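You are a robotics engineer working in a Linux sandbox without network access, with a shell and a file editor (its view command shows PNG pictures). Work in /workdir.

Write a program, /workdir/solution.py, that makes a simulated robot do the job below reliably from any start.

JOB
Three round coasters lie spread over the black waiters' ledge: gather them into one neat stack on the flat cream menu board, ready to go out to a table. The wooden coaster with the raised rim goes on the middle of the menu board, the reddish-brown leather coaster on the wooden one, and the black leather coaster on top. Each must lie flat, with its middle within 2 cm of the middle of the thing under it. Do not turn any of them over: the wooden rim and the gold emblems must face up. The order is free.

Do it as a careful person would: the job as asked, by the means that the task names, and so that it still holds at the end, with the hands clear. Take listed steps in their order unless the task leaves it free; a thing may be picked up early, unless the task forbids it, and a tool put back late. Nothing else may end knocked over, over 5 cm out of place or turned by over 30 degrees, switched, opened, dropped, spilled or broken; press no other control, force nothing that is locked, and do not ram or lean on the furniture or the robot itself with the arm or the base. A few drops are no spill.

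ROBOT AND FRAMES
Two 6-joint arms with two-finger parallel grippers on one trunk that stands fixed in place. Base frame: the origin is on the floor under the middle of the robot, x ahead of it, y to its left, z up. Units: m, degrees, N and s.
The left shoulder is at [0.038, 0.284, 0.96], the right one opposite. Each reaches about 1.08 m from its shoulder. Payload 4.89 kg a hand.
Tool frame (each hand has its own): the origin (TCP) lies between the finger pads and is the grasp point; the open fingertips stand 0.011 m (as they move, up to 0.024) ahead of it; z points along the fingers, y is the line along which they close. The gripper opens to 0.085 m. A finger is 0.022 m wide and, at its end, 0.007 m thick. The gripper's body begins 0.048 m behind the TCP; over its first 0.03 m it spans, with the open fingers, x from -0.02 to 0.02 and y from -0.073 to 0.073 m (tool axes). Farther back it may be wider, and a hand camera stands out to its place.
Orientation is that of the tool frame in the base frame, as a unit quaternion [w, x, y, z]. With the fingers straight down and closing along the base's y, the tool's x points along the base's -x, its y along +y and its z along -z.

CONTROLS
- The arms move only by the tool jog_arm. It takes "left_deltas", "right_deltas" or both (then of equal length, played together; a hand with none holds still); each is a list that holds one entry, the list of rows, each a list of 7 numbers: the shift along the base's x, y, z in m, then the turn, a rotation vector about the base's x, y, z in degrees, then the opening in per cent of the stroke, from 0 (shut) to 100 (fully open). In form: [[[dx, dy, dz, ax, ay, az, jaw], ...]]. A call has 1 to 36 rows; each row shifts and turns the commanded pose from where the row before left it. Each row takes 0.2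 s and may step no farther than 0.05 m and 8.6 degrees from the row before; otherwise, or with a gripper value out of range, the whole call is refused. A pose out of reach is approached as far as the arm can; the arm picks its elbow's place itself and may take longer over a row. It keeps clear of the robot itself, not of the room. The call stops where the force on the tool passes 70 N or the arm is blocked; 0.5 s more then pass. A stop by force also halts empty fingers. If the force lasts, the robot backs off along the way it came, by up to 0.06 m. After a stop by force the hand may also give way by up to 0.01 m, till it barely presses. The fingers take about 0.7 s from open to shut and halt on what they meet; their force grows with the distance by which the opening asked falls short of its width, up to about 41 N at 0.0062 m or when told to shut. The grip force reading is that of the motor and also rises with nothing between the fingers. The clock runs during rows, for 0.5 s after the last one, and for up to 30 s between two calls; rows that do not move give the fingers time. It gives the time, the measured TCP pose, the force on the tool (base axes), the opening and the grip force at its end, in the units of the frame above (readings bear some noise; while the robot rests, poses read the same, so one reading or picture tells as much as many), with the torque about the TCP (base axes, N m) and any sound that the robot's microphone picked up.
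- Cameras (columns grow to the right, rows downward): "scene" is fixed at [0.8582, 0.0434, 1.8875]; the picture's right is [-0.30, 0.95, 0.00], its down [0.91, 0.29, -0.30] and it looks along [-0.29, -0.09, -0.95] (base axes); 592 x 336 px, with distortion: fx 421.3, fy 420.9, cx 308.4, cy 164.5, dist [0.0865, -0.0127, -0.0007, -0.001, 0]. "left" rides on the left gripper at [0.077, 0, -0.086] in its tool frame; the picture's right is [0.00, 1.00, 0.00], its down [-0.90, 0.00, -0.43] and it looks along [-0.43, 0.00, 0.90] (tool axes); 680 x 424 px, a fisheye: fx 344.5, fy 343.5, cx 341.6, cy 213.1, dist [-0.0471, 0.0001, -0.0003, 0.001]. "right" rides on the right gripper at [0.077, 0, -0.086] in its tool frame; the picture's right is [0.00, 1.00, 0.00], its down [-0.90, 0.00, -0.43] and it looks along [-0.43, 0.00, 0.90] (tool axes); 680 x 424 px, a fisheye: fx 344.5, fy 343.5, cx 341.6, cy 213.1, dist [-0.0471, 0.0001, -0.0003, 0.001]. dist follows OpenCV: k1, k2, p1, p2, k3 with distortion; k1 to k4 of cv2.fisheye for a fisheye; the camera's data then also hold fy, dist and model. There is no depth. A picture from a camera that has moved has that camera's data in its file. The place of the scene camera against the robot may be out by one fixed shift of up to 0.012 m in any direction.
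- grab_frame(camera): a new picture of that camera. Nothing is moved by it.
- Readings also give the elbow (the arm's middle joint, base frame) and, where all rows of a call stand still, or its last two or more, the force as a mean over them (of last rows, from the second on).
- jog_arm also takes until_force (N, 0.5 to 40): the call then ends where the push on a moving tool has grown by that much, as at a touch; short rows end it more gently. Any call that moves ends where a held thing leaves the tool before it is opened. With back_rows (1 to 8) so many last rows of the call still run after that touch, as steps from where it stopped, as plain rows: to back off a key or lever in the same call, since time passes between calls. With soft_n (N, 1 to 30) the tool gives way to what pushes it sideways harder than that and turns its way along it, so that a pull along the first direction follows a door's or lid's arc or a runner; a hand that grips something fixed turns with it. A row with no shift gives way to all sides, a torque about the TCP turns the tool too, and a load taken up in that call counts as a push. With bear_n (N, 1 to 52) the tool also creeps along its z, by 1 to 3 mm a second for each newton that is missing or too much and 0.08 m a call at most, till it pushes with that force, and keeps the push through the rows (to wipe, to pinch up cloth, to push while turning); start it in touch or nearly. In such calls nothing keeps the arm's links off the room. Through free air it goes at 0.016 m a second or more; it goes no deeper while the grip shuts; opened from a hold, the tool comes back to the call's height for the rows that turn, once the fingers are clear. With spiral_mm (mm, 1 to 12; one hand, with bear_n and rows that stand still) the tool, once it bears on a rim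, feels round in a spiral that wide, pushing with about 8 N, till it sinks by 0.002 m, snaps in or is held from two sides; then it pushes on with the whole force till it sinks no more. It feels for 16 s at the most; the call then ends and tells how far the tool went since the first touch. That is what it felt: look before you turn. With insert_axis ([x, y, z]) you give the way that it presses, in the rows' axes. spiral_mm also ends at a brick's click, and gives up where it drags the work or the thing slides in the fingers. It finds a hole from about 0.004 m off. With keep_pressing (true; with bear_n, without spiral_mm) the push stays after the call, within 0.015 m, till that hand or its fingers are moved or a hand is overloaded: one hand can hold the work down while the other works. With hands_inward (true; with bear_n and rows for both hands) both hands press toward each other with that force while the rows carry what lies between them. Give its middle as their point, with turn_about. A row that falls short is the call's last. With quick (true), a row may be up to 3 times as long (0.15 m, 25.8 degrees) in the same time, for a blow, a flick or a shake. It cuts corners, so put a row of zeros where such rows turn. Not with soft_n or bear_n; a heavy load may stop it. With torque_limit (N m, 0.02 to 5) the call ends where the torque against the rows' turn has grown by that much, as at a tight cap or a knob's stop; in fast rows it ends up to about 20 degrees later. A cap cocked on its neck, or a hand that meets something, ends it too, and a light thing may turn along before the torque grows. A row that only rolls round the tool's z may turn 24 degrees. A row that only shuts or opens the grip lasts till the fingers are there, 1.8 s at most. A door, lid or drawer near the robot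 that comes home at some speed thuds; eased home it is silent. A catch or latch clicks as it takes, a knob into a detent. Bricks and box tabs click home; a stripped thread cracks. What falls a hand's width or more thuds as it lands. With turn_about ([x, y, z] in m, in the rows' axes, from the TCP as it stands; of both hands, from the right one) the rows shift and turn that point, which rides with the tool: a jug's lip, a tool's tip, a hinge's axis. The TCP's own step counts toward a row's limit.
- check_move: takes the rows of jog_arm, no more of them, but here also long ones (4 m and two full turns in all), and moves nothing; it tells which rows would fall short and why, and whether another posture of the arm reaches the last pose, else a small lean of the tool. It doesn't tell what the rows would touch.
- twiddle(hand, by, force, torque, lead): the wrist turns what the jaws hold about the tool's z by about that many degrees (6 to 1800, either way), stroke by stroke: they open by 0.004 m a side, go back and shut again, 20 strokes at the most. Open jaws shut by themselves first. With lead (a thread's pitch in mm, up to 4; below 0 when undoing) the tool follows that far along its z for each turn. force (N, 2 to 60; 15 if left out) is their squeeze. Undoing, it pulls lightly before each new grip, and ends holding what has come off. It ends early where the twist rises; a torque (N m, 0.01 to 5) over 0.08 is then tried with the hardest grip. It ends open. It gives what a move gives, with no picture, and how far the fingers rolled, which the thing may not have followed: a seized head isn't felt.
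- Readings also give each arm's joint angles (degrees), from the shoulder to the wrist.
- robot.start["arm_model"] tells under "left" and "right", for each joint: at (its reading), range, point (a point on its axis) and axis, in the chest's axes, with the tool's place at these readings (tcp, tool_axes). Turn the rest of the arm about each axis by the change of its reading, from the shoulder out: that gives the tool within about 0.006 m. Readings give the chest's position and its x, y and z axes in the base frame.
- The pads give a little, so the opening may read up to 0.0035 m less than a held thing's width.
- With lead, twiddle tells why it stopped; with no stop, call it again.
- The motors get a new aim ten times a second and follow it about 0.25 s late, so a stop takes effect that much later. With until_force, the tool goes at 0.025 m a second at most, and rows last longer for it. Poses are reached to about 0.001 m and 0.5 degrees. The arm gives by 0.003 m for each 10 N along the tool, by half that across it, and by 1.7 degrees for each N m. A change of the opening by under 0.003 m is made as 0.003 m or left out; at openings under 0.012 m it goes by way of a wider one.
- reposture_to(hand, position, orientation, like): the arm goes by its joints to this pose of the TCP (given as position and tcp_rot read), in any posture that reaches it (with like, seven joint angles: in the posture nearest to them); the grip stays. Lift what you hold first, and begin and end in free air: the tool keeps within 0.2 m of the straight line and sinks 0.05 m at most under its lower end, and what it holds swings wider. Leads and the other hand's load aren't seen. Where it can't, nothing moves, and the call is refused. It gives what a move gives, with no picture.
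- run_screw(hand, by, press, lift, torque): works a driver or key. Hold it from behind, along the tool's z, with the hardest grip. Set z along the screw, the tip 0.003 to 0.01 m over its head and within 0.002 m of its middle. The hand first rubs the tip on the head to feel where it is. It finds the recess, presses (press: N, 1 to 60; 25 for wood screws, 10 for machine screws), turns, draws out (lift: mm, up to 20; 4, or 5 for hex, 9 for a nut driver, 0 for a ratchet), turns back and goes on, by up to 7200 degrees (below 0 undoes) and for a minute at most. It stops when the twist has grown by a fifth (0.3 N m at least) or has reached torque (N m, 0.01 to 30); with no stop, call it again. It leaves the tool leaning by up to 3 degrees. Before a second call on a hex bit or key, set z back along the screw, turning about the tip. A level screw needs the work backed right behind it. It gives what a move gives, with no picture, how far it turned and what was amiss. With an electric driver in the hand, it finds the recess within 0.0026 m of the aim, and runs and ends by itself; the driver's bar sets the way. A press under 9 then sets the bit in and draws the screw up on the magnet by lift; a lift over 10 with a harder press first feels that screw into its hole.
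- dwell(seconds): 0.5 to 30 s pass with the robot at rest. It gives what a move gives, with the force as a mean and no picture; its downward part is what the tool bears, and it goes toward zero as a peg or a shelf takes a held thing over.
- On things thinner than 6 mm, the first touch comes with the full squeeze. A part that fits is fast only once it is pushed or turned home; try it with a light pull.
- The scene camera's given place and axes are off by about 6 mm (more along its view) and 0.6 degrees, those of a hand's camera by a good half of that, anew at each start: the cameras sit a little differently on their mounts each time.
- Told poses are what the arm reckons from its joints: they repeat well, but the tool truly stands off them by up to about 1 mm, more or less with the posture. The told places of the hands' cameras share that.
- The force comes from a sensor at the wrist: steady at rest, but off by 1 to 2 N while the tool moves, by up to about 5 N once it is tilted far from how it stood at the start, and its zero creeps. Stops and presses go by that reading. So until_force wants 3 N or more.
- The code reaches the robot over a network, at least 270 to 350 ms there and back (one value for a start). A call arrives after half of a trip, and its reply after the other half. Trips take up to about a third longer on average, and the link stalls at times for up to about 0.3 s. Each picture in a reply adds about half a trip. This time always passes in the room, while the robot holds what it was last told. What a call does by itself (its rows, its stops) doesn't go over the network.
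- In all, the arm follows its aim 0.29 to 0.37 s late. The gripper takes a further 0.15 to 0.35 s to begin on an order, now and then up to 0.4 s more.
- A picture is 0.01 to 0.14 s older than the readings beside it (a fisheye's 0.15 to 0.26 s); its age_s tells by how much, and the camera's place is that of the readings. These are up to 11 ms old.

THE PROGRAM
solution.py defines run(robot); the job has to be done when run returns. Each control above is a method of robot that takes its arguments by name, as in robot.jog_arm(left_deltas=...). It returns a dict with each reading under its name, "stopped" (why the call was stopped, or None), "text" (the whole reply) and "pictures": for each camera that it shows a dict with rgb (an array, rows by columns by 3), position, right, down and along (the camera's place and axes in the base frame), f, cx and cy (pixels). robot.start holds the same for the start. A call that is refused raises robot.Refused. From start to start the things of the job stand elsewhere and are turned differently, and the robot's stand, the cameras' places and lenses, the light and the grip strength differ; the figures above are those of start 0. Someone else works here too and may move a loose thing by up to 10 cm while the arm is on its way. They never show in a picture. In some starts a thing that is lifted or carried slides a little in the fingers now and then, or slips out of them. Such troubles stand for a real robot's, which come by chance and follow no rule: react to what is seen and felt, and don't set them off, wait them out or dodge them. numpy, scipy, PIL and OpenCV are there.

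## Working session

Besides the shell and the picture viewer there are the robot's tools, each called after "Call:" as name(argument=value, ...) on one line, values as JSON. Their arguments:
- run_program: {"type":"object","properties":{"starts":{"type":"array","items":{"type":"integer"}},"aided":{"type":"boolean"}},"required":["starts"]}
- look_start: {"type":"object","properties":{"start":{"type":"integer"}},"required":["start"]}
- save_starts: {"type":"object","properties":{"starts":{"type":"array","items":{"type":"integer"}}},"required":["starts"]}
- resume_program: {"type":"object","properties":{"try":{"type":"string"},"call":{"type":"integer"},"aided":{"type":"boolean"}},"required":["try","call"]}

Start 0 reads:
time_s: 0.0
left_position: [0.5196, 0.2097, 1.1745]
left_tcp_rot: [0.0, 0.0, 1.0, 0.0]
left_force: [0.0, 0.0, 0.0]
left_torque: [0.0, 0.0, 0.0]
left_opening: 0.0852
left_grasp_force: 0.1
left_joint angles: [9.2, -0.4, 0.0, 85.8, 85.4, 90.0, 9.2]
left_elbow: [0.0561, 0.4141, 1.3851]
right_position: [0.5301, -0.1822, 1.1779]
right_tcp_rot: [0.0, 0.0, 1.0, 0.0]
right_force: [0.0, 0.0, 0.0]
right_torque: [0.0, 0.0, 0.0]
right_opening: 0.0852
right_grasp_force: 0.0
right_joint angles: [12.1, 2.6, 0.0, 82.3, 84.8, 90.0, 12.1]
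right_elbow: [0.0769, -0.4089, 1.3852]
chest position: [-0.0, 0.0, 0.96]
chest axes: [[1.0, 0.0, 0.0], [0.0, 1.0, 0.0], [0.0, 0.0, 1.0]]
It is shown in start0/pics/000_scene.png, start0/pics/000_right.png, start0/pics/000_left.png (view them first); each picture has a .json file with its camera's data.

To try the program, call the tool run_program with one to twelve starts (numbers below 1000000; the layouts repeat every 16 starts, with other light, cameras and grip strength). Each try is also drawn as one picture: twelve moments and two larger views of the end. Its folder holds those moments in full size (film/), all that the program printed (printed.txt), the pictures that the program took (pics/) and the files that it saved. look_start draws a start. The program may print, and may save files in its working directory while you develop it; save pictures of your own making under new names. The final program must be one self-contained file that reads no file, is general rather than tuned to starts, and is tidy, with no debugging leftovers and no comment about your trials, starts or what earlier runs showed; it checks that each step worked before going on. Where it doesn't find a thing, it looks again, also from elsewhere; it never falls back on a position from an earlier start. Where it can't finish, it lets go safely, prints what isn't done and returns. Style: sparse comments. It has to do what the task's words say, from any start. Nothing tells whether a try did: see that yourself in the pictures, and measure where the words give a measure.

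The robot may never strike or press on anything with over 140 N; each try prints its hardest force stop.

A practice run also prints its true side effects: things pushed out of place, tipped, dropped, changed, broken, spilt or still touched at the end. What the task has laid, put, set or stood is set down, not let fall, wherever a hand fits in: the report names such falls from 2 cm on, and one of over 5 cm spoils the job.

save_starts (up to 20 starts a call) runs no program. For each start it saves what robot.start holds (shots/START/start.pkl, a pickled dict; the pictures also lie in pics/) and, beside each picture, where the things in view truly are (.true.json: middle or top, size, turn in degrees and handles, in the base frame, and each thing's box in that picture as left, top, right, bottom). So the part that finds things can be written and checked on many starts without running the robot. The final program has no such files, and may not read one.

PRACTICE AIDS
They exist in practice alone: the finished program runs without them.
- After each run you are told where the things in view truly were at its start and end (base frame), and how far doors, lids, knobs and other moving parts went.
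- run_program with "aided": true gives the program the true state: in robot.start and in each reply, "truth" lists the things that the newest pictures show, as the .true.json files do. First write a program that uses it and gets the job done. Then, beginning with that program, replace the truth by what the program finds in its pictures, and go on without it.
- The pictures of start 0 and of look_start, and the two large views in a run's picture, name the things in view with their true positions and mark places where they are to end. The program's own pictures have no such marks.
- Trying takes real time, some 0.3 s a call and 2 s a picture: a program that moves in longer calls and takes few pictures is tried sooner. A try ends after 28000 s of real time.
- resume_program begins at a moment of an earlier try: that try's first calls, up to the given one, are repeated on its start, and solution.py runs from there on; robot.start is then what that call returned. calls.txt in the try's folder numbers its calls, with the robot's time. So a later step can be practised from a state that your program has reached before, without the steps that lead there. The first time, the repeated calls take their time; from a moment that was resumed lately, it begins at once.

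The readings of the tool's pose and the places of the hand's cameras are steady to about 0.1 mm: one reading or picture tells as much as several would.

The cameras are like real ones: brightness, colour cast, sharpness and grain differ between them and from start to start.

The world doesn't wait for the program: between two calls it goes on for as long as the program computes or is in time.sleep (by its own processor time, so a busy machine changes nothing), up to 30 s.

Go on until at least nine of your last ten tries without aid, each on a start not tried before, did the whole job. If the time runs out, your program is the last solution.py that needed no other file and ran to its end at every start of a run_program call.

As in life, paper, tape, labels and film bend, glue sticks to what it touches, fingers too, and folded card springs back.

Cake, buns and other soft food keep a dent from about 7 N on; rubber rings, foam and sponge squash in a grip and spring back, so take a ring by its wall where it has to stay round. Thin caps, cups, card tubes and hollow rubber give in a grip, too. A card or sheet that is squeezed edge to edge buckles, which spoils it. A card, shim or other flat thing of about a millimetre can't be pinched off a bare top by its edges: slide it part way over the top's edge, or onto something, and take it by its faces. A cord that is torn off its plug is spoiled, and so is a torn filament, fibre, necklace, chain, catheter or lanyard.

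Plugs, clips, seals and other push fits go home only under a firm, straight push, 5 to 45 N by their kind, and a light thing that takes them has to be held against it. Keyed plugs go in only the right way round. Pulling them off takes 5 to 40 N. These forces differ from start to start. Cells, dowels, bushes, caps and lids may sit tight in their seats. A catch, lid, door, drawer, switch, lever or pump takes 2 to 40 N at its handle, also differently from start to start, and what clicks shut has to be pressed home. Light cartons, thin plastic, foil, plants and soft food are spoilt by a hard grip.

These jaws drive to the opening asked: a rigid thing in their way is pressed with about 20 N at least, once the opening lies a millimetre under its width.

```bash
cd /workdir; ls -laR . | head -50; cat start0/pics/*.json; nproc; python3 -V
```

```text
.:
total 16
drwxr-xr-x  4 agent agent 4096 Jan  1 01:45 .
drwxr-xr-x 22 root  root  4096 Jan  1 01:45 ..
drwxr-xr-x  2 agent agent 4096 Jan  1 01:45 pics
drwxr-xr-x  3 agent agent 4096 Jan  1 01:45 start0

./pics:
total 8
drwxr-xr-x 2 agent agent 4096 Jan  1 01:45 .
drwxr-xr-x 4 agent agent 4096 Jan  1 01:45 ..

./start0:
total 12
drwxr-xr-x 3 agent agent 4096 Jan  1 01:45 .
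drwxr-xr-x 4 agent agent 4096 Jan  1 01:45 ..
drwxr-xr-x 2 agent agent 4096 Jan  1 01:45 pics

./start0/pics:
total 1092
drwxr-xr-x 2 agent agent   4096 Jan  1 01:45 .
drwxr-xr-x 3 agent agent   4096 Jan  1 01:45 ..
-rw-r--r-- 1 agent agent    270 Jan  1  1970 000_left.json
-rw-r--r-- 1 agent agent 429915 Jan  1  1970 000_left.png
-rw-r--r-- 1 agent agent    274 Jan  1  1970 000_right.json
-rw-r--r-- 1 agent agent 384136 Jan  1  1970 000_right.png
-rw-r--r-- 1 agent agent    277 Jan  1  1970 000_scene.json
-rw-r--r-- 1 agent agent 280927 Jan  1  1970 000_scene.png
{"position": [0.4429, 0.2111, 1.261], "right": [0.001, 1.0, -0.0007], "down": [0.9022, -0.0006, 0.4313], "along": [0.4313, -0.001, -0.9022], "f": 344.5, "cx": 341.6, "cy": 213.1, "fy": 343.5, "dist": [-0.0471, 0.0001, -0.0003, 0.001], "model": "fisheye", "age_s": 0.215}{"position": [0.4537, -0.1825, 1.2641], "right": [0.0011, 1.0, -0.0007], "down": [0.9022, -0.0007, 0.4313], "along": [0.4313, -0.0011, -0.9022], "f": 344.5, "cx": 341.6, "cy": 213.1, "fy": 343.5, "dist": [-0.0471, 0.0001, -0.0003, 0.001], "model": "fisheye", "age_s": 0.203}{"position": [0.8582, 0.0434, 1.8875], "right": [-0.3004, 0.9538, 0.0], "down": [0.9085, 0.2861, -0.3046], "along": [-0.2906, -0.0915, -0.9525], "f": 421.3, "cx": 308.4, "cy": 164.5, "fy": 420.9, "dist": [0.0865, -0.0127, -0.0007, -0.001, 0], "model": "radial", "age_s": 0.115}2
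Python 3.13.15
```

View /workdir/start0/pics/000_scene.png

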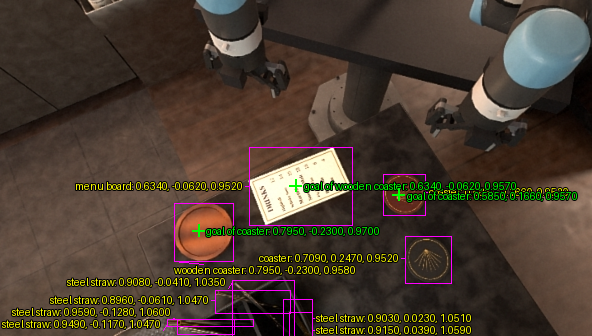

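View /workdir/start0/pics/000_right.png

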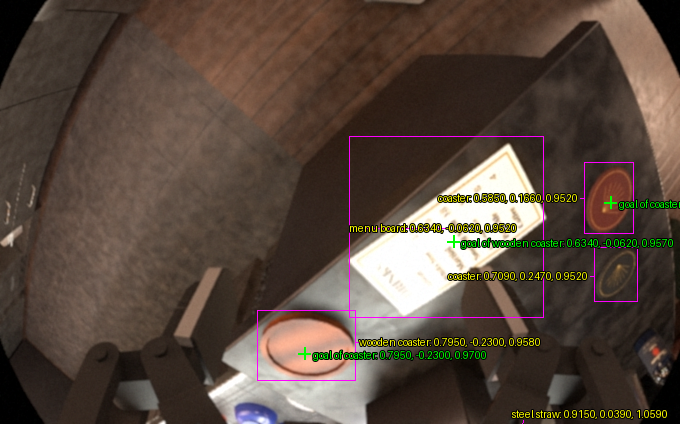

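View /workdir/start0/pics/000_left.png

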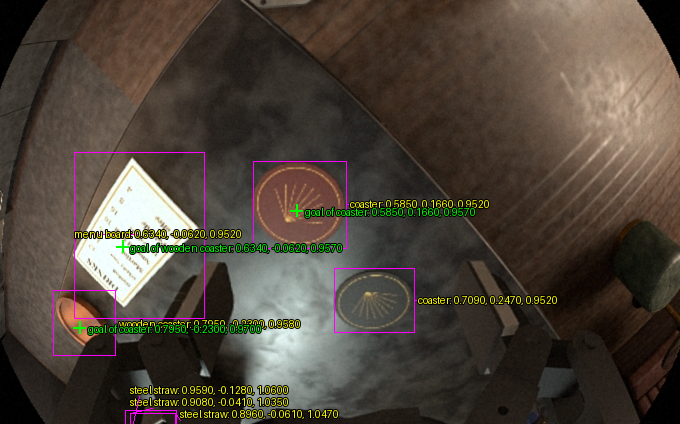

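Call:
save_starts(starts=[0,1,2,3,4,5,6,7,8,9,10,11,12,13,14,15])

```text
shots/0: start.pkl, pics/000_scene.true.json, pics/000_right.true.json, pics/000_left.true.json
shots/1: start.pkl, pics/000_scene.true.json, pics/000_right.true.json, pics/000_left.true.json
shots/2: start.pkl, pics/000_scene.true.json, pics/000_right.true.json, pics/000_left.true.json
shots/3: start.pkl, pics/000_scene.true.json, pics/000_right.true.json, pics/000_left.true.json
shots/4: start.pkl, pics/000_scene.true.json, pics/000_right.true.json, pics/000_left.true.json
shots/5: start.pkl, pics/000_scene.true.json, pics/000_right.true.json, pics/000_left.true.json
shots/6: start.pkl, pics/000_scene.true.json, pics/000_right.true.json, pics/000_left.true.json
shots/7: start.pkl, pics/000_scene.true.json, pics/000_right.true.json, pics/000_left.true.json
shots/8: start.pkl, pics/000_scene.true.json, pics/000_right.true.json, pics/000_left.true.json
shots/9: start.pkl, pics/000_scene.true.json, pics/000_right.true.json, pics/000_left.true.json
shots/10: start.pkl, pics/000_scene.true.json, pics/000_right.true.json, pics/000_left.true.json
shots/11: start.pkl, pics/000_scene.true.json, pics/000_right.true.json, pics/000_left.true.json
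shots/12: start.pkl, pics/000_scene.true.json, pics/000_right.true.json, pics/000_left.true.json
shots/13: start.pkl, pics/000_scene.true.json, pics/000_right.true.json, pics/000_left.true.json
shots/14: start.pkl, pics/000_scene.true.json, pics/000_right.true.json, pics/000_left.true.json
shots/15: start.pkl, pics/000_scene.true.json, pics/000_right.true.json, pics/000_left.true.json
```

```bash
cd /workdir; ls shots/0 shots/0/pics; cat shots/0/pics/000_scene.true.json; echo; cat shots/0/pics/000_left.true.json; python3 -c "
import pickle
s=pickle.load(open('shots/0/start.pkl','rb'))
for k,v in s.items():
    if k=='pictures':
        for c,p in v.items(): print(c,{a:(b if a!='rgb' else b.shape) for a,b in p.items()})
    else: print(k,repr(v))
"
```

```text
shots/0:
pics
start.pkl

shots/0/pics:
000_left.json
000_left.png
000_left.true.json
000_right.json
000_right.png
000_right.true.json
000_scene.json
000_scene.png
000_scene.true.json
{"time_s": 0.0, "things": [{"name": "wooden coaster", "centre": [0.795, -0.23, 0.958], "size": [0.122, 0.122, 0.017], "yaw": -62.0, "tilt": 0, "foot_top_z": [0.95, 0.967], "box": [174, 203, 233, 261]}, {"name": "menu board", "centre": [0.634, -0.062, 0.952], "size": [0.11, 0.21, 0.004], "yaw": -140.0, "tilt": 0, "foot_top_z": [0.95, 0.954], "box": [249, 147, 352, 225]}, {"name": "coaster", "centre": [0.585, 0.166, 0.952], "size": [0.094, 0.094, 0.004], "yaw": 50.0, "tilt": 0, "foot_top_z": [0.95, 0.954], "box": [383, 174, 425, 215]}, {"name": "coaster", "centre": [0.709, 0.247, 0.952], "size": [0.094, 0.094, 0.004], "yaw": -63.0, "tilt": 0, "foot_top_z": [0.95, 0.954], "box": [405, 236, 451, 283]}, {"name": "steel straw", "centre": [0.896, -0.061, 1.047], "size": [0.007, 0.007, 0.215], "yaw": -18.0, "tilt": 33, "foot_top_z": [0.954, 1.139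], "box": [215, 290, 290, 313]}, {"name": "steel straw", "centre": [0.908, -0.041, 1.035], "size": [0.007, 0.007, 0.21], "yaw": -50.0, "tilt": 42, "foot_top_z": [0.954, 1.116], "box": [232, 280, 294, 338]}, {"name": "steel straw", "centre": [0.949, -0.117, 1.047], "size": [0.007, 0.007, 0.22], "yaw": -140.0, "tilt": 35, "foot_top_z": [0.954, 1.14], "box": [167, 319, 253, 326]}, {"name": "steel straw", "centre": [0.903, 0.023, 1.051], "size": [0.007, 0.007, 0.21], "yaw": -42.0, "tilt": 26, "foot_top_z": [0.955, 1.147], "box": [283, 299, 312, 338]}, {"name": "steel straw", "centre": [0.915, 0.039, 1.059], "size": [0.007, 0.007, 0.22], "yaw": -46.0, "tilt": 21, "foot_top_z": [0.954, 1.163], "box": [289, 312, 312, 338]}, {"name": "steel straw", "centre": [0.959, -0.128, 1.06], "size": [0.007, 0.007, 0.215], "yaw": -41.0, "tilt": 15, "foot_top_z": [0.955, 1.165], "box": [177, 319, 234, 334]}]}
{"time_s": 0.0, "things": [{"name": "wooden coaster", "centre": [0.795, -0.23, 0.958], "size": [0.122, 0.122, 0.017], "yaw": -62.0, "tilt": 0, "foot_top_z": [0.95, 0.967], "box": [53, 290, 115, 355]}, {"name": "menu board", "centre": [0.634, -0.062, 0.952], "size": [0.11, 0.21, 0.004], "yaw": -140.0, "tilt": 0, "foot_top_z": [0.95, 0.954], "box": [74, 152, 204, 318]}, {"name": "coaster", "centre": [0.585, 0.166, 0.952], "size": [0.094, 0.094, 0.004], "yaw": 50.0, "tilt": 0, "foot_top_z": [0.95, 0.954], "box": [253, 161, 346, 248]}, {"name": "coaster", "centre": [0.709, 0.247, 0.952], "size": [0.094, 0.094, 0.004], "yaw": -63.0, "tilt": 0, "foot_top_z": [0.95, 0.954], "box": [334, 268, 414, 332]}, {"name": "steel straw", "centre": [0.896, -0.061, 1.047], "size": [0.007, 0.007, 0.215], "yaw": -18.0, "tilt": 33, "foot_top_z": [0.954, 1.139], "box": [125, 410, 176, 456]}, {"name": "steel straw",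 "centre": [0.908, -0.041, 1.035], "size": [0.007, 0.007, 0.21], "yaw": -50.0, "tilt": 42, "foot_top_z": [0.954, 1.116], "box": [130, 413, 175, 449]}, {"name": "steel straw", "centre": [0.949, -0.117, 1.047], "size": [0.007, 0.007, 0.22], "yaw": -140.0, "tilt": 35, "foot_top_z": [0.954, 1.14]}, {"name": "steel straw", "centre": [0.903, 0.023, 1.051], "size": [0.007, 0.007, 0.21], "yaw": -42.0, "tilt": 26, "foot_top_z": [0.955, 1.147]}, {"name": "steel straw", "centre": [0.915, 0.039, 1.059], "size": [0.007, 0.007, 0.22], "yaw": -46.0, "tilt": 21, "foot_top_z": [0.954, 1.163]}, {"name": "steel straw", "centre": [0.959, -0.128, 1.06], "size": [0.007, 0.007, 0.215], "yaw": -41.0, "tilt": 15, "foot_top_z": [0.955, 1.165], "box": [130, 436, 148, 454]}]}stopped None
text 'time_s: 0.0\nleft_position: [0.5196, 0.2097, 1.1745]\nleft_tcp_rot: [0.0, 0.0, 1.0, 0.0]\nleft_force: [0.0, 0.0, 0.0]\nleft_torque: [0.0, 0.0, 0.0]\nleft_opening: 0.0852\nleft_grasp_force: 0.1\nleft_joint angles: [9.2, -0.4, 0.0, 85.8, 85.4, 90.0, 9.2]\nleft_elbow: [0.0561, 0.4141, 1.3851]\nright_position: [0.5301, -0.1822, 1.1779]\nright_tcp_rot: [0.0, 0.0, 1.0, 0.0]\nright_force: [0.0, 0.0, 0.0]\nright_torque: [0.0, 0.0, 0.0]\nright_opening: 0.0852\nright_grasp_force: 0.0\nright_joint angles: [12.1, 2.6, 0.0, 82.3, 84.8, 90.0, 12.1]\nright_elbow: [0.0769, -0.4089, 1.3852]\nchest position: [-0.0, 0.0, 0.96]\nchest axes: [[1.0, 0.0, 0.0], [0.0, 1.0, 0.0], [0.0, 0.0, 1.0]]'
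time_s 0.0
left_position [0.5196, 0.2097, 1.1745]
left_tcp_rot [0.0, 0.0, 1.0, 0.0]
left_force [0.0, 0.0, 0.0]
left_torque [0.0, 0.0, 0.0]
left_opening 0.0852
left_grasp_force 0.1
left_joint angles [9.2, -0.4, 0.0, 85.8, 85.4, 90.0, 9.2]
left_elbow [0.0561, 0.4141, 1.3851]
right_position [0.5301, -0.1822, 1.1779]
right_tcp_rot [0.0, 0.0, 1.0, 0.0]
right_force [0.0, 0.0, 0.0]
right_torque [0.0, 0.0, 0.0]
right_opening 0.0852
right_grasp_force 0.0
right_joint angles [12.1, 2.6, 0.0, 82.3, 84.8, 90.0, 12.1]
right_elbow [0.0769, -0.4089, 1.3852]
chest position [-0.0, 0.0, 0.96]
chest axes [[1.0, 0.0, 0.0], [0.0, 1.0, 0.0], [0.0, 0.0, 1.0]]
scene {'position': array([0.8582, 0.0434, 1.8875]), 'right': array([-0.3004,  0.9538,  0.    ]), 'down': array([ 0.9085,  0.2861, -0.3046]), 'along': array([-0.2906, -0.0915, -0.9525]), 'f': 421.3, 'cx': 308.4, 'cy': 164.5, 'fy': 420.9, 'dist': array([ 0.0865, -0.0127, -0.0007, -0.001 ,  0.    ]), 'model': 'radial', 'age_s': 0.115, 'rgb': (336, 592, 3)}
right {'position': array([ 0.4537, -0.1825,  1.2641]), 'right': array([ 1.1e-03,  1.0e+00, -7.0e-04]), 'down': array([ 9.022e-01, -7.000e-04,  4.313e-01]), 'along': array([ 0.4313, -0.0011, -0.9022]), 'f': 344.5, 'cx': 341.6, 'cy': 213.1, 'fy': 343.5, 'dist': array([-0.0471,  0.0001, -0.0003,  0.001 ]), 'model': 'fisheye', 'age_s': 0.203, 'rgb': (424, 680, 3)}
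left {'position': array([0.4429, 0.2111, 1.261 ]), 'right': array([ 1.e-03,  1.e+00, -7.e-04]), 'down': array([ 9.022e-01, -6.000e-04,  4.313e-01]), 'along': array([ 0.4313, -0.001 , -0.9022]), 'f': 344.5, 'cx': 341.6, 'cy': 213.1, 'fy': 343.5, 'dist': array([-0.0471,  0.0001, -0.0003,  0.001 ]), 'model': 'fisheye', 'age_s': 0.215, 'rgb': (424, 680, 3)}
arm_model {'left': {'at': [9.22, -0.44, 0.0, 85.83, 85.39, 90.0, 9.21], 'range': [[-170.0, 170.0], [-95.0, 112.0], [0.0, 0.0], [2.0, 164.0], [-66.0, 273.0], [-170.0, 170.0], [-175.0, 175.0]], 'point': [[0.06, 0.42, 0.0], [0.0379, 0.2838, 0.0], [0.0379, 0.2838, 0.0], [0.0557, 0.4136, 0.425], [0.4414, 0.351, 0.4565], [0.421, 0.2257, 0.4565], [0.5197, 0.2097, 0.3564]], 'axis': [[0.0, 0.0, -1.0], [0.1602, 0.9871, 0.0], [0.0, 0.0, 0.0], [0.1602, 0.9871, 0.0], [-0.1602, -0.9871, 0.0], [0.9871, -0.1602, -0.0001], [0.0001, 0.0, 1.0]], 'slides': [False, False, False, False, False, False, False], 'tcp': [0.5197, 0.2097, 0.2144], 'tool_axes': [[-1.0, 0.0001, 0.0001], [0.0001, 1.0, 0.0], [-0.0001, 0.0, -1.0]]}, 'right': {'at': [12.08, 2.56, 0.0, 82.26, 84.84, 90.0, 12.08], 'range': [[-170.0, 170.0], [-95.0, 112.0], [0.0, 0.0], [2.0, 164.0], [-66.0, 273.0], [-170.0, 170.0], [-175.0, 175.0]], 'point': [[0.06, -0.42, 0.0], [0.0311, -0.2851, 0.0], [0.0311, -0.2851, 0.0], [0.0771, -0.4092, 0.4246], [0.4589, -0.3275, 0.46], [0.4323, -0.2033, 0.46], [0.5301, -0.1823, 0.36]], 'axis': [[0.0, 0.0, 1.0], [-0.2093, 0.9778, 0.0], [0.0, 0.0, 0.0], [-0.2093, 0.9778, 0.0], [0.2093, -0.9778, 0.0], [-0.9778, -0.2093, -0.0003], [0.0003, 0.0, -1.0]], 'slides': [False, False, False, False, False, False, False], 'tcp': [0.5301, -0.1823, 0.2179], 'tool_axes': [[-1.0, -0.0001, -0.0003], [-0.0001, 1.0, 0.0], [0.0003, 0.0, -1.0]]}}
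```

```bash
cd /workdir; mkdir -p v; python3 -c "
from PIL import Image, ImageDraw
for g in range(2):
    W=Image.new('RGB',(592*3,336*3))
    for i in range(8):
        im=Image.open(f'shots/{g*8+i}/pics/000_scene.png').convert('RGB')
        ImageDraw.Draw(im).text((5,5),str(g*8+i),fill='yellow')
        W.paste(im,(592*(i%3),336*(i//3)))
    W.save(f'v/scenes{g}.png')
"
```

```text
(no output)
```

View /workdir/v/scenes0.png

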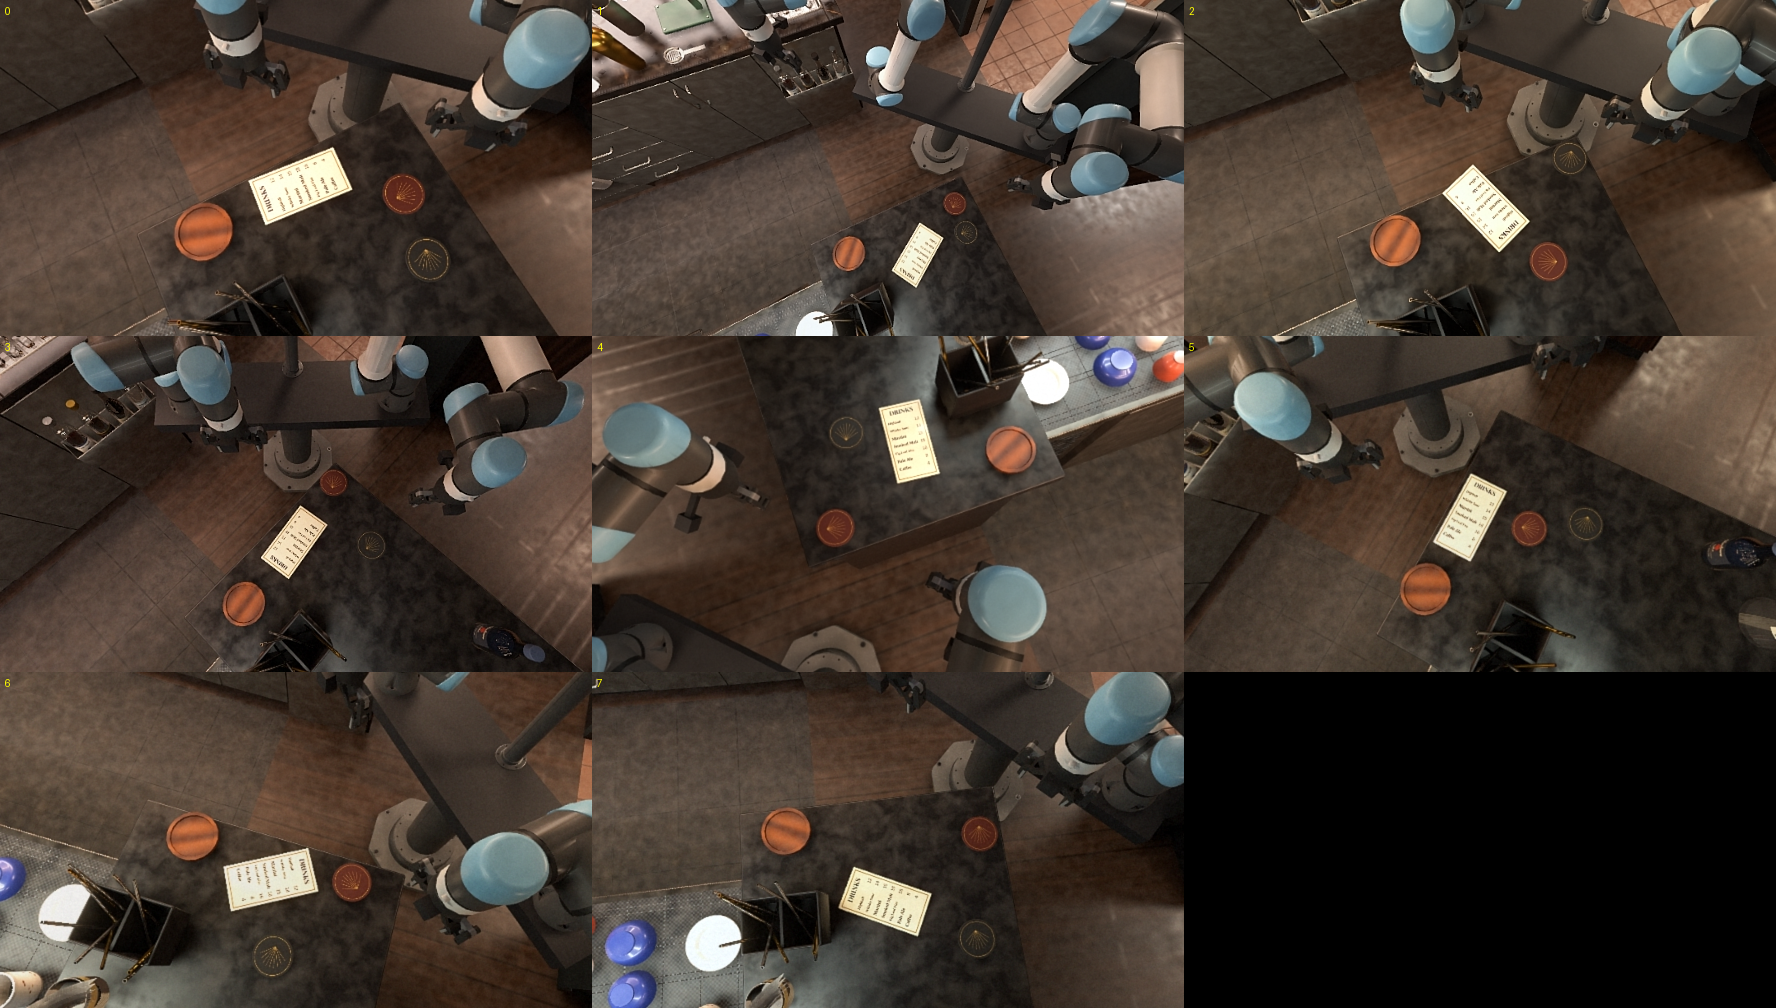

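View /workdir/v/scenes1.png

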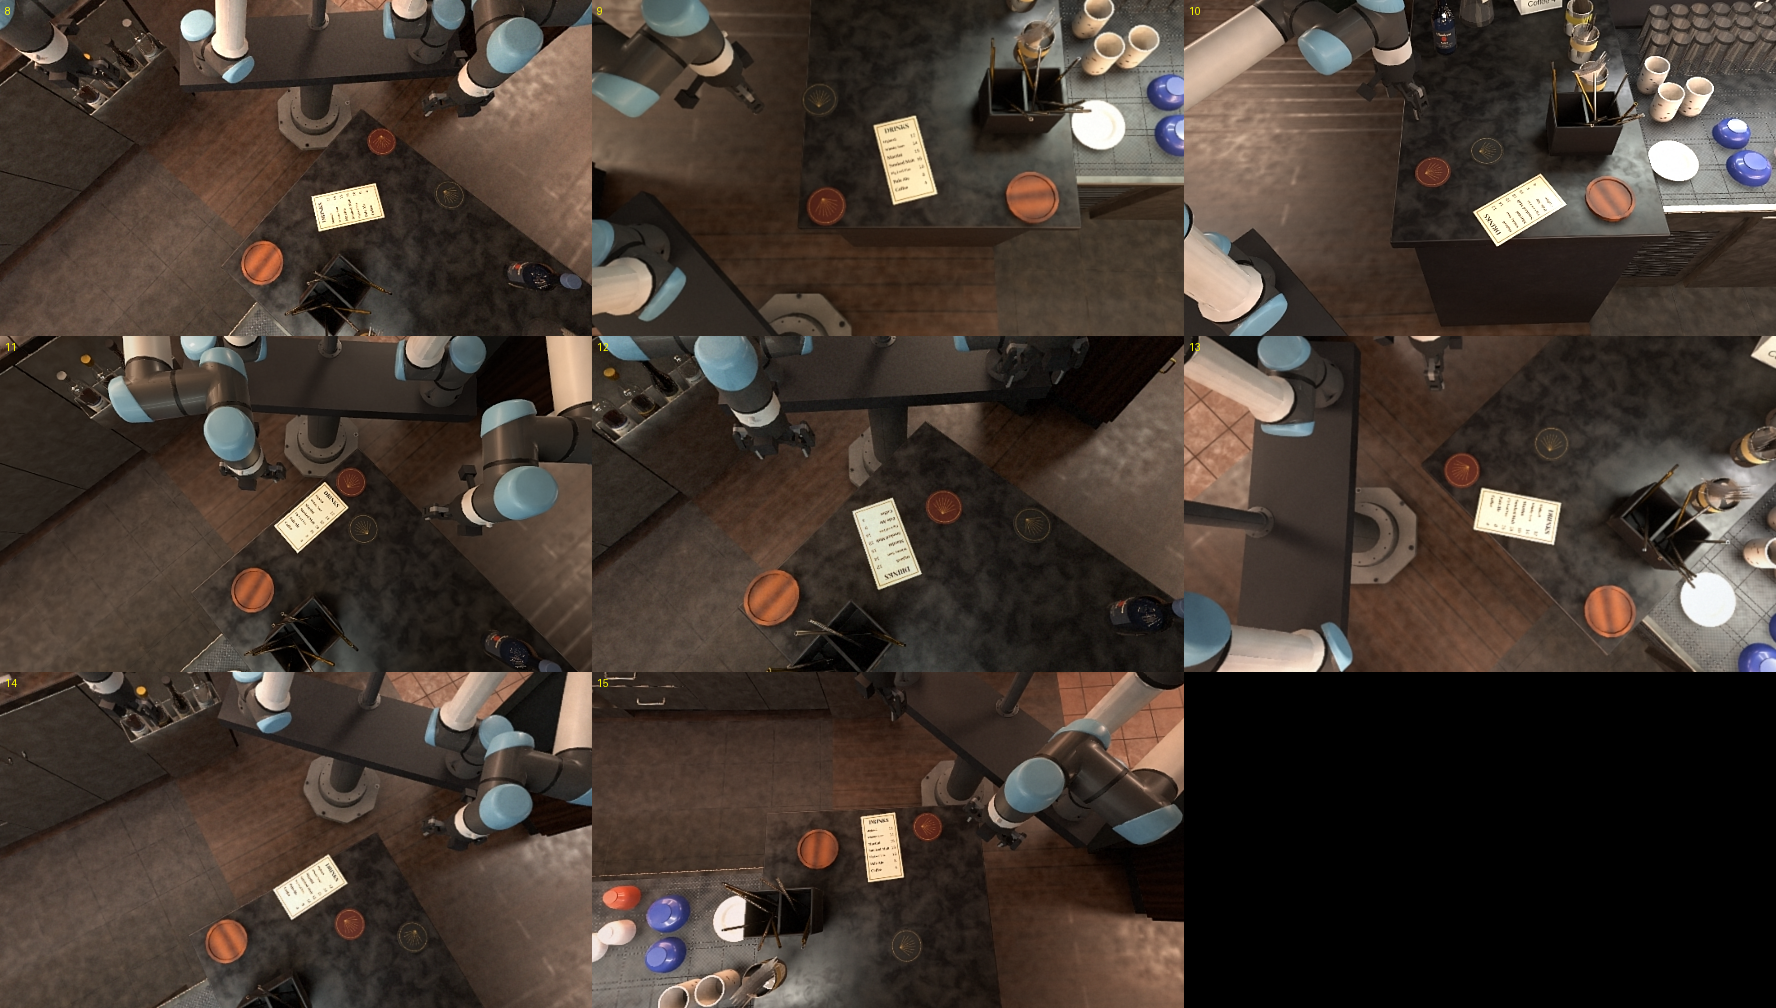

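```bash
cd /workdir; python3 -c "
import json,pickle
for s in range(16):
    st=pickle.load(open(f'shots/{s}/start.pkl','rb'))
    print('==',s, st['left_position'],st['right_position'],st['chest position'],st['pictures']['scene']['position'])
    seen=set()
    for c in ['scene','left','right']:
        for t in json.load(open(f'shots/{s}/pics/000_{c}.true.json'))['things']:
            k=(t['name'],tuple(t['centre']))
            if k in seen: continue
            seen.add(k)
            if 'straw' in t['name']: continue
            print('  ',c,t['name'],t['centre'],t['size'],t['yaw'],t['foot_top_z'])
    print('   straws',sum('straw' in k[0] for k in seen))
"
```

```text
== 0 [0.5196, 0.2097, 1.1745] [0.5301, -0.1822, 1.1779] [-0.0, 0.0, 0.96] [0.8582 0.0434 1.8875]
   scene wooden coaster [0.795, -0.23, 0.958] [0.122, 0.122, 0.017] -62.0 [0.95, 0.967]
   scene menu board [0.634, -0.062, 0.952] [0.11, 0.21, 0.004] -140.0 [0.95, 0.954]
   scene coaster [0.585, 0.166, 0.952] [0.094, 0.094, 0.004] 50.0 [0.95, 0.954]
   scene coaster [0.709, 0.247, 0.952] [0.094, 0.094, 0.004] -63.0 [0.95, 0.954]
   straws 6
== 1 [0.4982, 0.2568, 1.241] [0.3666, -0.6113, 1.2453] [-0.0001, -0.0, 0.9602] [ 0.7301 -0.0441  2.0028]
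   scene wooden coaster [0.886, -0.213, 0.958] [0.122, 0.122, 0.017] 5.0 [0.95, 0.967]
   scene menu board [0.794, 0.039, 0.952] [0.11, 0.21, 0.004] -101.0 [0.95, 0.954]
   scene coaster [0.556, 0.115, 0.952] [0.094, 0.094, 0.004] 81.0 [0.95, 0.954]
   scene coaster [0.648, 0.19, 0.952] [0.094, 0.094, 0.004] 37.0 [0.95, 0.954]
   straws 0
== 2 [0.4502, 0.1503, 1.2055] [0.5119, -0.2284, 1.1808] [0.0, -0.0, 0.96] [ 0.7977 -0.0104  1.9745]
   scene wooden coaster [0.83, -0.263, 0.958] [0.122, 0.122, 0.017] -4.0 [0.95, 0.967]
   scene menu board [0.67, -0.086, 0.952] [0.11, 0.21, 0.004] -24.0 [0.95, 0.954]
   scene coaster [0.738, 0.109, 0.952] [0.094, 0.094, 0.004] -160.0 [0.95, 0.954]
   scene coaster [0.467, 0.073, 0.952] [0.094, 0.094, 0.004] -81.0 [0.95, 0.954]
   straws 0
== 3 [0.6024, 0.3602, 1.168] [0.4569, -0.1266, 1.224] [-0.0001, -0.0001, 0.96] [0.7955 0.0306 1.9567]
   scene wooden coaster [0.846, -0.158, 0.958] [0.122, 0.122, 0.017] -36.0 [0.95, 0.967]
   scene menu board [0.665, -0.004, 0.952] [0.11, 0.21, 0.004] -128.0 [0.95, 0.954]
   scene coaster [0.472, 0.132, 0.952] [0.094, 0.094, 0.004] 73.0 [0.95, 0.954]
   scene coaster [0.686, 0.239, 0.952] [0.094, 0.094, 0.004] 34.0 [0.95, 0.954]
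   scene sake bottle [0.955, 0.53, 1.062] [0.07, 0.07, 0.225] -45.0 [0.95, 1.175]
   straws 0
== 4 [0.5116, 0.2289, 1.1977] [0.5132, -0.2251, 1.2171] [0.0001, 0.0001, 0.96] [ 0.4629 -0.1236  1.9301]
   scene wooden coaster [0.913, -0.22, 0.958] [0.122, 0.122, 0.017] -19.0 [0.95, 0.967]
   scene menu board [0.83, 0.025, 0.952] [0.11, 0.21, 0.004] -51.0 [0.95, 0.954]
   scene coaster [0.547, 0.093, 0.952] [0.094, 0.094, 0.004] -143.0 [0.95, 0.954]
   scene coaster [0.78, 0.18, 0.952] [0.094, 0.094, 0.004] -65.0 [0.95, 0.954]
   straws 0
== 5 [0.4548, 0.3275, 1.1805] [0.5357, -0.1648, 1.1574] [-0.0, -0.0002, 0.96] [0.834  0.0433 1.8788]
   scene wooden coaster [0.811, -0.121, 0.958] [0.122, 0.122, 0.017] -106.0 [0.95, 0.967]
   scene menu board [0.668, 0.039, 0.952] [0.11, 0.21, 0.004] 45.0 [0.95, 0.954]
   scene coaster [0.747, 0.177, 0.952] [0.094, 0.094, 0.004] -26.0 [0.95, 0.954]
   scene coaster [0.78, 0.322, 0.952] [0.094, 0.094, 0.004] -128.0 [0.95, 0.954]
   straws 0
== 6 [0.4959, 0.2617, 1.1766] [0.4507, -0.1466, 1.2277] [-0.0002, -0.0001, 0.9601] [0.7343 0.2558 1.8853]
   scene wooden coaster [0.848, -0.149, 0.958] [0.122, 0.122, 0.017] -17.0 [0.95, 0.967]
   scene menu board [0.727, 0.034, 0.952] [0.11, 0.21, 0.004] 75.0 [0.95, 0.954]
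   scene coaster [0.558, 0.132, 0.952] [0.094, 0.094, 0.004] -171.0 [0.95, 0.954]
   scene coaster [0.8, 0.194, 0.952] [0.094, 0.094, 0.004] -44.0 [0.95, 0.954]
   straws 0
== 7 [0.4341, 0.1909, 1.2481] [0.4452, -0.1637, 1.2175] [-0.0001, -0.0, 0.9602] [0.7947 0.139  1.9599]
   scene wooden coaster [0.801, -0.241, 0.958] [0.122, 0.122, 0.017] 112.0 [0.95, 0.967]
   scene menu board [0.782, 0.071, 0.952] [0.11, 0.21, 0.004] -161.0 [0.95, 0.954]
   scene coaster [0.494, 0.156, 0.952] [0.094, 0.094, 0.004] -46.0 [0.95, 0.954]
   scene coaster [0.713, 0.305, 0.952] [0.094, 0.094, 0.004] -41.0 [0.95, 0.954]
   straws 0
== 8 [0.4984, 0.2564, 1.2304] [0.3856, -0.5883, 1.2503] [0.0, -0.0001, 0.96] [ 0.8094 -0.128   2.0383]
   scene wooden coaster [0.839, -0.245, 0.958] [0.122, 0.122, 0.017] -40.0 [0.95, 0.967]
   scene menu board [0.692, 0.026, 0.952] [0.11, 0.21, 0.004] -172.0 [0.95, 0.954]
   scene coaster [0.486, 0.159, 0.952] [0.094, 0.094, 0.004] -90.0 [0.95, 0.954]
   scene coaster [0.675, 0.349, 0.952] [0.094, 0.094, 0.004] -36.0 [0.95, 0.954]
   straws 0
== 9 [0.5172, 0.3678, 1.1785] [0.4229, -0.5669, 1.1539] [-0.0001, -0.0001, 0.9598] [ 0.4662 -0.1237  2.0408]
   scene wooden coaster [0.846, -0.204, 0.958] [0.122, 0.122, 0.017] -35.0 [0.95, 0.967]
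   scene menu board [0.7, 0.081, 0.952] [0.11, 0.21, 0.004] -31.0 [0.95, 0.954]
   scene coaster [0.482, 0.132, 0.952] [0.094, 0.094, 0.004] 163.0 [0.95, 0.954]
   scene coaster [0.658, 0.348, 0.952] [0.094, 0.094, 0.004] -47.0 [0.95, 0.954]
   straws 0
== 10 [0.5691, 0.3069, 1.1785] [0.3923, -0.5832, 1.1613] [-0.0, 0.0001, 0.9599] [ 0.2011 -0.3051  1.9688]
   scene wooden coaster [0.819, -0.139, 0.958] [0.122, 0.122, 0.017] 73.0 [0.95, 0.967]
   scene menu board [0.644, 0.009, 0.952] [0.11, 0.21, 0.004] 76.0 [0.95, 0.954]
   scene coaster [0.568, 0.248, 0.952] [0.094, 0.094, 0.004] -121.0 [0.95, 0.954]
   scene coaster [0.715, 0.192, 0.952] [0.094, 0.094, 0.004] -128.0 [0.95, 0.954]
   straws 4
== 11 [0.6039, 0.2944, 1.1651] [0.5338, -0.1708, 1.168] [0.0001, 0.0001, 0.9599] [ 0.723  -0.0272  1.9465]
   scene wooden coaster [0.822, -0.189, 0.958] [0.122, 0.122, 0.017] -25.0 [0.95, 0.967]
   scene menu board [0.597, -0.031, 0.952] [0.11, 0.21, 0.004] 45.0 [0.95, 0.954]
   scene coaster [0.479, 0.086, 0.952] [0.094, 0.094, 0.004] 60.0 [0.95, 0.954]
   scene coaster [0.624, 0.129, 0.952] [0.094, 0.094, 0.004] 131.0 [0.95, 0.954]
   scene sake bottle [0.919, 0.495, 1.062] [0.07, 0.07, 0.225] -45.0 [0.95, 1.175]
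   straws 8
== 12 [0.4801, 0.2902, 1.2491] [0.5582, -0.2228, 1.157] [0.0, -0.0004, 0.96] [ 0.9777 -0.002   1.899 ]
   scene wooden coaster [0.827, -0.29, 0.958] [0.122, 0.122, 0.017] -41.0 [0.95, 0.967]
   scene menu board [0.711, -0.023, 0.952] [0.11, 0.21, 0.004] -74.0 [0.95, 0.954]
   scene coaster [0.628, 0.13, 0.952] [0.094, 0.094, 0.004] 72.0 [0.95, 0.954]
   scene coaster [0.689, 0.344, 0.952] [0.094, 0.094, 0.004] -50.0 [0.95, 0.954]
   straws 7
== 13 [0.4848, 0.2825, 1.2509] [0.3635, -0.615, 1.245] [0.0001, 0.0, 0.9599] [ 0.6008 -0.0983  2.0552]
   scene wooden coaster [0.882, -0.227, 0.958] [0.122, 0.122, 0.017] 100.0 [0.95, 0.967]
   scene menu board [0.655, 0.007, 0.952] [0.11, 0.21, 0.004] -101.0 [0.95, 0.954]
   scene coaster [0.509, 0.127, 0.952] [0.094, 0.094, 0.004] 118.0 [0.95, 0.954]
   scene coaster [0.745, 0.2, 0.952] [0.094, 0.094, 0.004] -14.0 [0.95, 0.954]
   straws 0
== 14 [0.4847, 0.2819, 1.157] [0.4042, -0.5913, 1.1771] [0.0001, 0.0001, 0.9601] [ 0.7629 -0.0321  2.0483]
   scene wooden coaster [0.929, -0.216, 0.958] [0.122, 0.122, 0.017] 52.0 [0.95, 0.967]
   scene menu board [0.702, -0.019, 0.952] [0.11, 0.21, 0.004] 49.0 [0.95, 0.954]
   scene coaster [0.779, 0.131, 0.952] [0.094, 0.094, 0.004] -16.0 [0.95, 0.954]
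   scene coaster [0.759, 0.325, 0.952] [0.094, 0.094, 0.004] -99.0 [0.95, 0.954]
   straws 0
== 15 [0.5049, 0.2456, 1.1869] [0.4513, -0.1457, 1.2395] [-0.0001, -0.0001, 0.96] [0.7853 0.2156 1.9313]
   scene wooden coaster [0.815, -0.092, 0.958] [0.122, 0.122, 0.017] -138.0 [0.95, 0.967]
   scene menu board [0.676, 0.045, 0.952] [0.11, 0.21, 0.004] 140.0 [0.95, 0.954]
   scene coaster [0.532, 0.109, 0.952] [0.094, 0.094, 0.004] 38.0 [0.95, 0.954]
   scene coaster [0.841, 0.298, 0.952] [0.094, 0.094, 0.004] 58.0 [0.95, 0.954]
   straws 0
```

```bash
cd /workdir; cat > lib.py <<'EOF'
import numpy as np, cv2
from scipy.spatial.transform import Rotation as Rot

def rot_of(q):
    return Rot.from_quat([q[1], q[2], q[3], q[0]])

def down(yaw, lean=0.0):
    """Fingers down; the camera's side faces away from the heading `yaw`."""
    return Rot.from_euler('z', yaw, degrees=True) * Rot.from_euler('y', 180 - lean, degrees=True)

class Arm:
    def __init__(s, robot, side):
        s.r, s.side = robot, side
        s.last = robot.start
        s.p = np.array(robot.start[side + '_position'], float)
        s.R = rot_of(robot.start[side + '_tcp_rot'])
        s.jaw = min(100, robot.start[side + '_opening'] / 0.085 * 100)
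    def get(s, k):
        return np.array(s.last[s.side + '_' + k])
    def rows(s, p, R, jaw, step, turn):
        d = np.array(p) - s.p
        rv = (R * s.R.inv()).as_rotvec(degrees=True)
        n = int(max(1, np.ceil(np.linalg.norm(d) / step), np.ceil(np.linalg.norm(rv) / turn)))
        return [[*map(float, d / n), *map(float, rv / n), float(jaw)]] * n
    def go(s, p=None, R=None, jaw=None, step=0.035, turn=7, hold=0, **kw):
        p = s.p if p is None else np.array(p, float)
        R = s.R if R is None else R
        jaw = s.jaw if jaw is None else jaw
        rows = s.rows(p, R, jaw, step, turn) + [[0.] * 6 + [float(jaw)]] * hold
        for i in range(0, len(rows), 36):
            s.last = s.r.jog_arm(**{s.side + '_deltas': [rows[i:i + 36]]}, **kw)
            if s.last['stopped']: break
        s.jaw = jaw
        if s.last['stopped']:
            s.p, s.R = s.get('position'), rot_of(s.get('tcp_rot'))
        else:
            s.p, s.R = p, R
        return s.last
    def show(s, tag):
        print(tag, 't', s.last['time_s'], 'cmd', s.p.round(4), 'pos', s.get('position'), 'F', s.get('force'), 'T', s.get('torque'), 'open', s.get('opening'), s.get('grasp_force'), 'stop', s.last['stopped'], list(s.last['pictures']))
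EOF
cat > e1.py <<'EOF'
def run(robot):
    T = robot.start['truth']
    print(T)
    L, Rr = Arm(robot, 'left'), Arm(robot, 'right')
    Rr.go([0.74, -0.24, 1.08], down(0, 0)); Rr.show('look')
    print(Rr.last['text'])
    robot.grab_frame(camera='right')
    Rr.go([0.76, -0.24, 1.01], down(0, 0)); Rr.show('look')
    robot.grab_frame(camera='right')
    Rr.go([0.795, -0.23, 1.01], down(0, 0), jaw=0, hold=4); Rr.show('shut')
    Rr.go([0.795, -0.23, 0.96], until_force=4, step=0.002); Rr.show('touch floor')
    print(Rr.last['text'])
    Rr.go([0.795, -0.23, 1.01]); Rr.show('up')
    Rr.go([0.70, -0.18, 1.01]); Rr.show('up')
    Rr.go([0.72, -0.155, 1.0]); Rr.show('up')
    Rr.go([0.72, -0.155, 0.96], until_force=4, step=0.002); Rr.show('touch ledge')
    Rr.go([0.72, -0.155, 1.1], jaw=100); Rr.show('up')
    Rr.go([0.53, -0.3, 1.18]); Rr.show('up')
    c = np.array([0.585, 0.166, 0.95])
    u = np.array([1, 0, 0])
    L.go(c - 0.05 * u + [0, 0, 0.10]); L.show('above')
    robot.grab_frame(camera='left')
    L.go(c - 0.045 * u + [0, 0, 0.025]); L.show('above')
    robot.grab_frame(camera='left')
    L.go(c - 0.045 * u + [0, 0, 0.0], until_force=4, step=0.001); L.show('touch')
    print(L.last['text'])
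    L.go(L.p + [0, 0, 0.0015], hold=2); L.show('free')
    L.go(L.p + u * 0.02, step=0.003); L.show('push')
    robot.grab_frame(camera='left')
    L.go(jaw=92, hold=4); L.show('grip')
    robot.grab_frame(camera='left')
    L.go(L.p + [0, 0, 0.03], step=0.005); L.show('lift')
    robot.grab_frame(camera='left')
    L.last = robot.dwell(seconds=5); L.show('dwell')
    robot.grab_frame(camera='left')
    print(robot.grab_frame(camera='scene')['truth'])
EOF
cat lib.py e1.py > solution.py
```

```text
(no output)
```

Call:
run_program(starts=[0], aided=true)

```text
start 0: the program ran to its end; ended at 48 s after 27 calls; force stops 0; side effects: spare coaster8 is still touched; picture: runs/002_start0/film.png
truly, at the start (base frame, m): wooden coaster middle [0.795, -0.23, 0.958], turned -62.0 degrees; menu board middle [0.634, -0.062, 0.952], turned -140.0 degrees; coaster middle [0.585, 0.166, 0.952], turned 50.0 degrees; coaster middle [0.709, 0.247, 0.952], turned -63.0 degrees; steel straw middle [0.896, -0.061, 1.047], turned -18.0 degrees; steel straw middle [0.908, -0.041, 1.035], turned -50.0 degrees; steel straw middle [0.949, -0.117, 1.047], turned -140.0 degrees; steel straw middle [0.903, 0.023, 1.051], turned -42.0 degrees; steel straw middle [0.915, 0.039, 1.059], turned -46.0 degrees; steel straw middle [0.959, -0.128, 1.06], turned -41.0 degrees
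truly, at the end (base frame, m): wooden coaster middle [0.795, -0.23, 0.958], turned -62.0 degrees; menu board middle [0.681, -0.084, 0.952], turned -140.0 degrees; coaster middle [0.594, 0.166, 0.981], turned 56.0 degrees; coaster middle [0.709, 0.247, 0.952], turned -63.0 degrees; steel straw middle [0.903, 0.023, 1.051], turned -42.0 degrees; steel straw middle [0.915, 0.039, 1.059], turned -46.0 degrees; steel straw middle [0.908, -0.041, 1.035], turned -50.0 degrees; steel straw middle [0.896, -0.061, 1.047], turned -18.0 degrees; straw box middle [0.936, -0.046, 1.012], turned -45.0 degrees
]
right_force: [0.2, 0.0, -0.1]
right_torque: [0.0, 0.02, 0.0]
right_opening: 0.0848
right_grasp_force: 0.0
right_joint angles: [-1.6, -3.1, 0.0, 87.6, 84.4, 90.1, -1.5]
right_elbow: [0.0369, -0.4121, 1.3839]
left joints allow a turn about the tool's z of: [180.0, -160.0]
chest position: [-0.0, 0.0, 0.96]
chest axes: [[1.0, 0.0, 0.0], [0.0, 1.0, 0.0], [0.0, 0.0, 1.0]]
stopped in row 17 (left hand): the force on the tool changed by as much as was asked; the commanded pose now lies on the row's line, as far along as the tool got
free t 32.8 cmd [0.5403 0.1656 0.9625] pos [0.5402 0.1656 0.962 ] F [0.2 0.2 0.1] T [-0.03  0.    0.02] open 0.0852 0.0 stop None []
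push t 35.1 cmd [0.5603 0.1656 0.9625] pos [0.5598 0.1658 0.9622] F [-0.1  0.2  0. ] T [-0.04 -0.02  0.  ] open 0.0852 0.0 stop None []
grip t 38.0 cmd [0.5603 0.1656 0.9625] pos [0.5606 0.1659 0.9633] F [-0.1  0.1  2.2] T [ 0.05 -0.04  0.03] open 0.0808 18.6 stop None []
lift t 40.9 cmd [0.5603 0.1656 0.9925] pos [0.56   0.1658 0.9922] F [-0.2  0.  -0.9] T [-0.01 -0.05 -0.01] open 0.0808 18.4 stop None []
dwell t 47.2 cmd [0.5603 0.1656 0.9925] pos [0.56   0.1658 0.9921] F [ 0.   0.2 -0.7] T [-0.05 -0.03 -0.01] open 0.0808 18.2 stop None []
[{'name': 'wooden coaster', 'centre': [0.795, -0.23, 0.958], 'size': [0.122, 0.122, 0.017], 'yaw': -62.0, 'tilt': 0, 'foot_top_z': [0.95, 0.967]}, {'name': 'menu board', 'centre': [0.681, -0.084, 0.952], 'size': [0.11, 0.21, 0.004], 'yaw': -140.0, 'tilt': 0, 'foot_top_z': [0.95, 0.954]}, {'name': 'coaster', 'centre': [0.594, 0.166, 0.981], 'size': [0.094, 0.094, 0.004], 'yaw': 56.0, 'tilt': 0, 'foot_top_z': [0.978, 0.983]}, {'name': 'coaster', 'centre': [0.709, 0.247, 0.952], 'size': [0.094, 0.094, 0.004], 'yaw': -63.0, 'tilt': 0, 'foot_top_z': [0.95, 0.954]}, {'name': 'steel straw', 'centre': [0.903, 0.023, 1.051], 'size': [0.007, 0.007, 0.21], 'yaw': -42.0, 'tilt': 26, 'foot_top_z': [0.955, 1.147]}, {'name': 'steel straw', 'centre': [0.915, 0.039, 1.059], 'size': [0.007, 0.007, 0.22], 'yaw': -46.0, 'tilt': 21, 'foot_top_z': [0.954, 1.163]}, {'name': 'steel straw', 'centre': [0.908, -0.041, 1.035], 'size': [0.007, 0.007, 0.21], 'yaw': -50.0, 'tilt': 42, 'foot_top_z': [0.954, 1.116]}, {'name': 'steel straw', 'centre': [0.896, -0.061, 1.047], 'size': [0.007, 0.007, 0.215], 'yaw': -18.0, 'tilt': 33, 'foot_top_z': [0.954, 1.139]}, {'name': 'straw box', 'centre': [0.936, -0.046, 1.012], 'size': [0.17, 0.12, 0.125], 'yaw': -45.0, 'tilt':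 0, 'foot_top_z': [0.95, 1.075]}]
```

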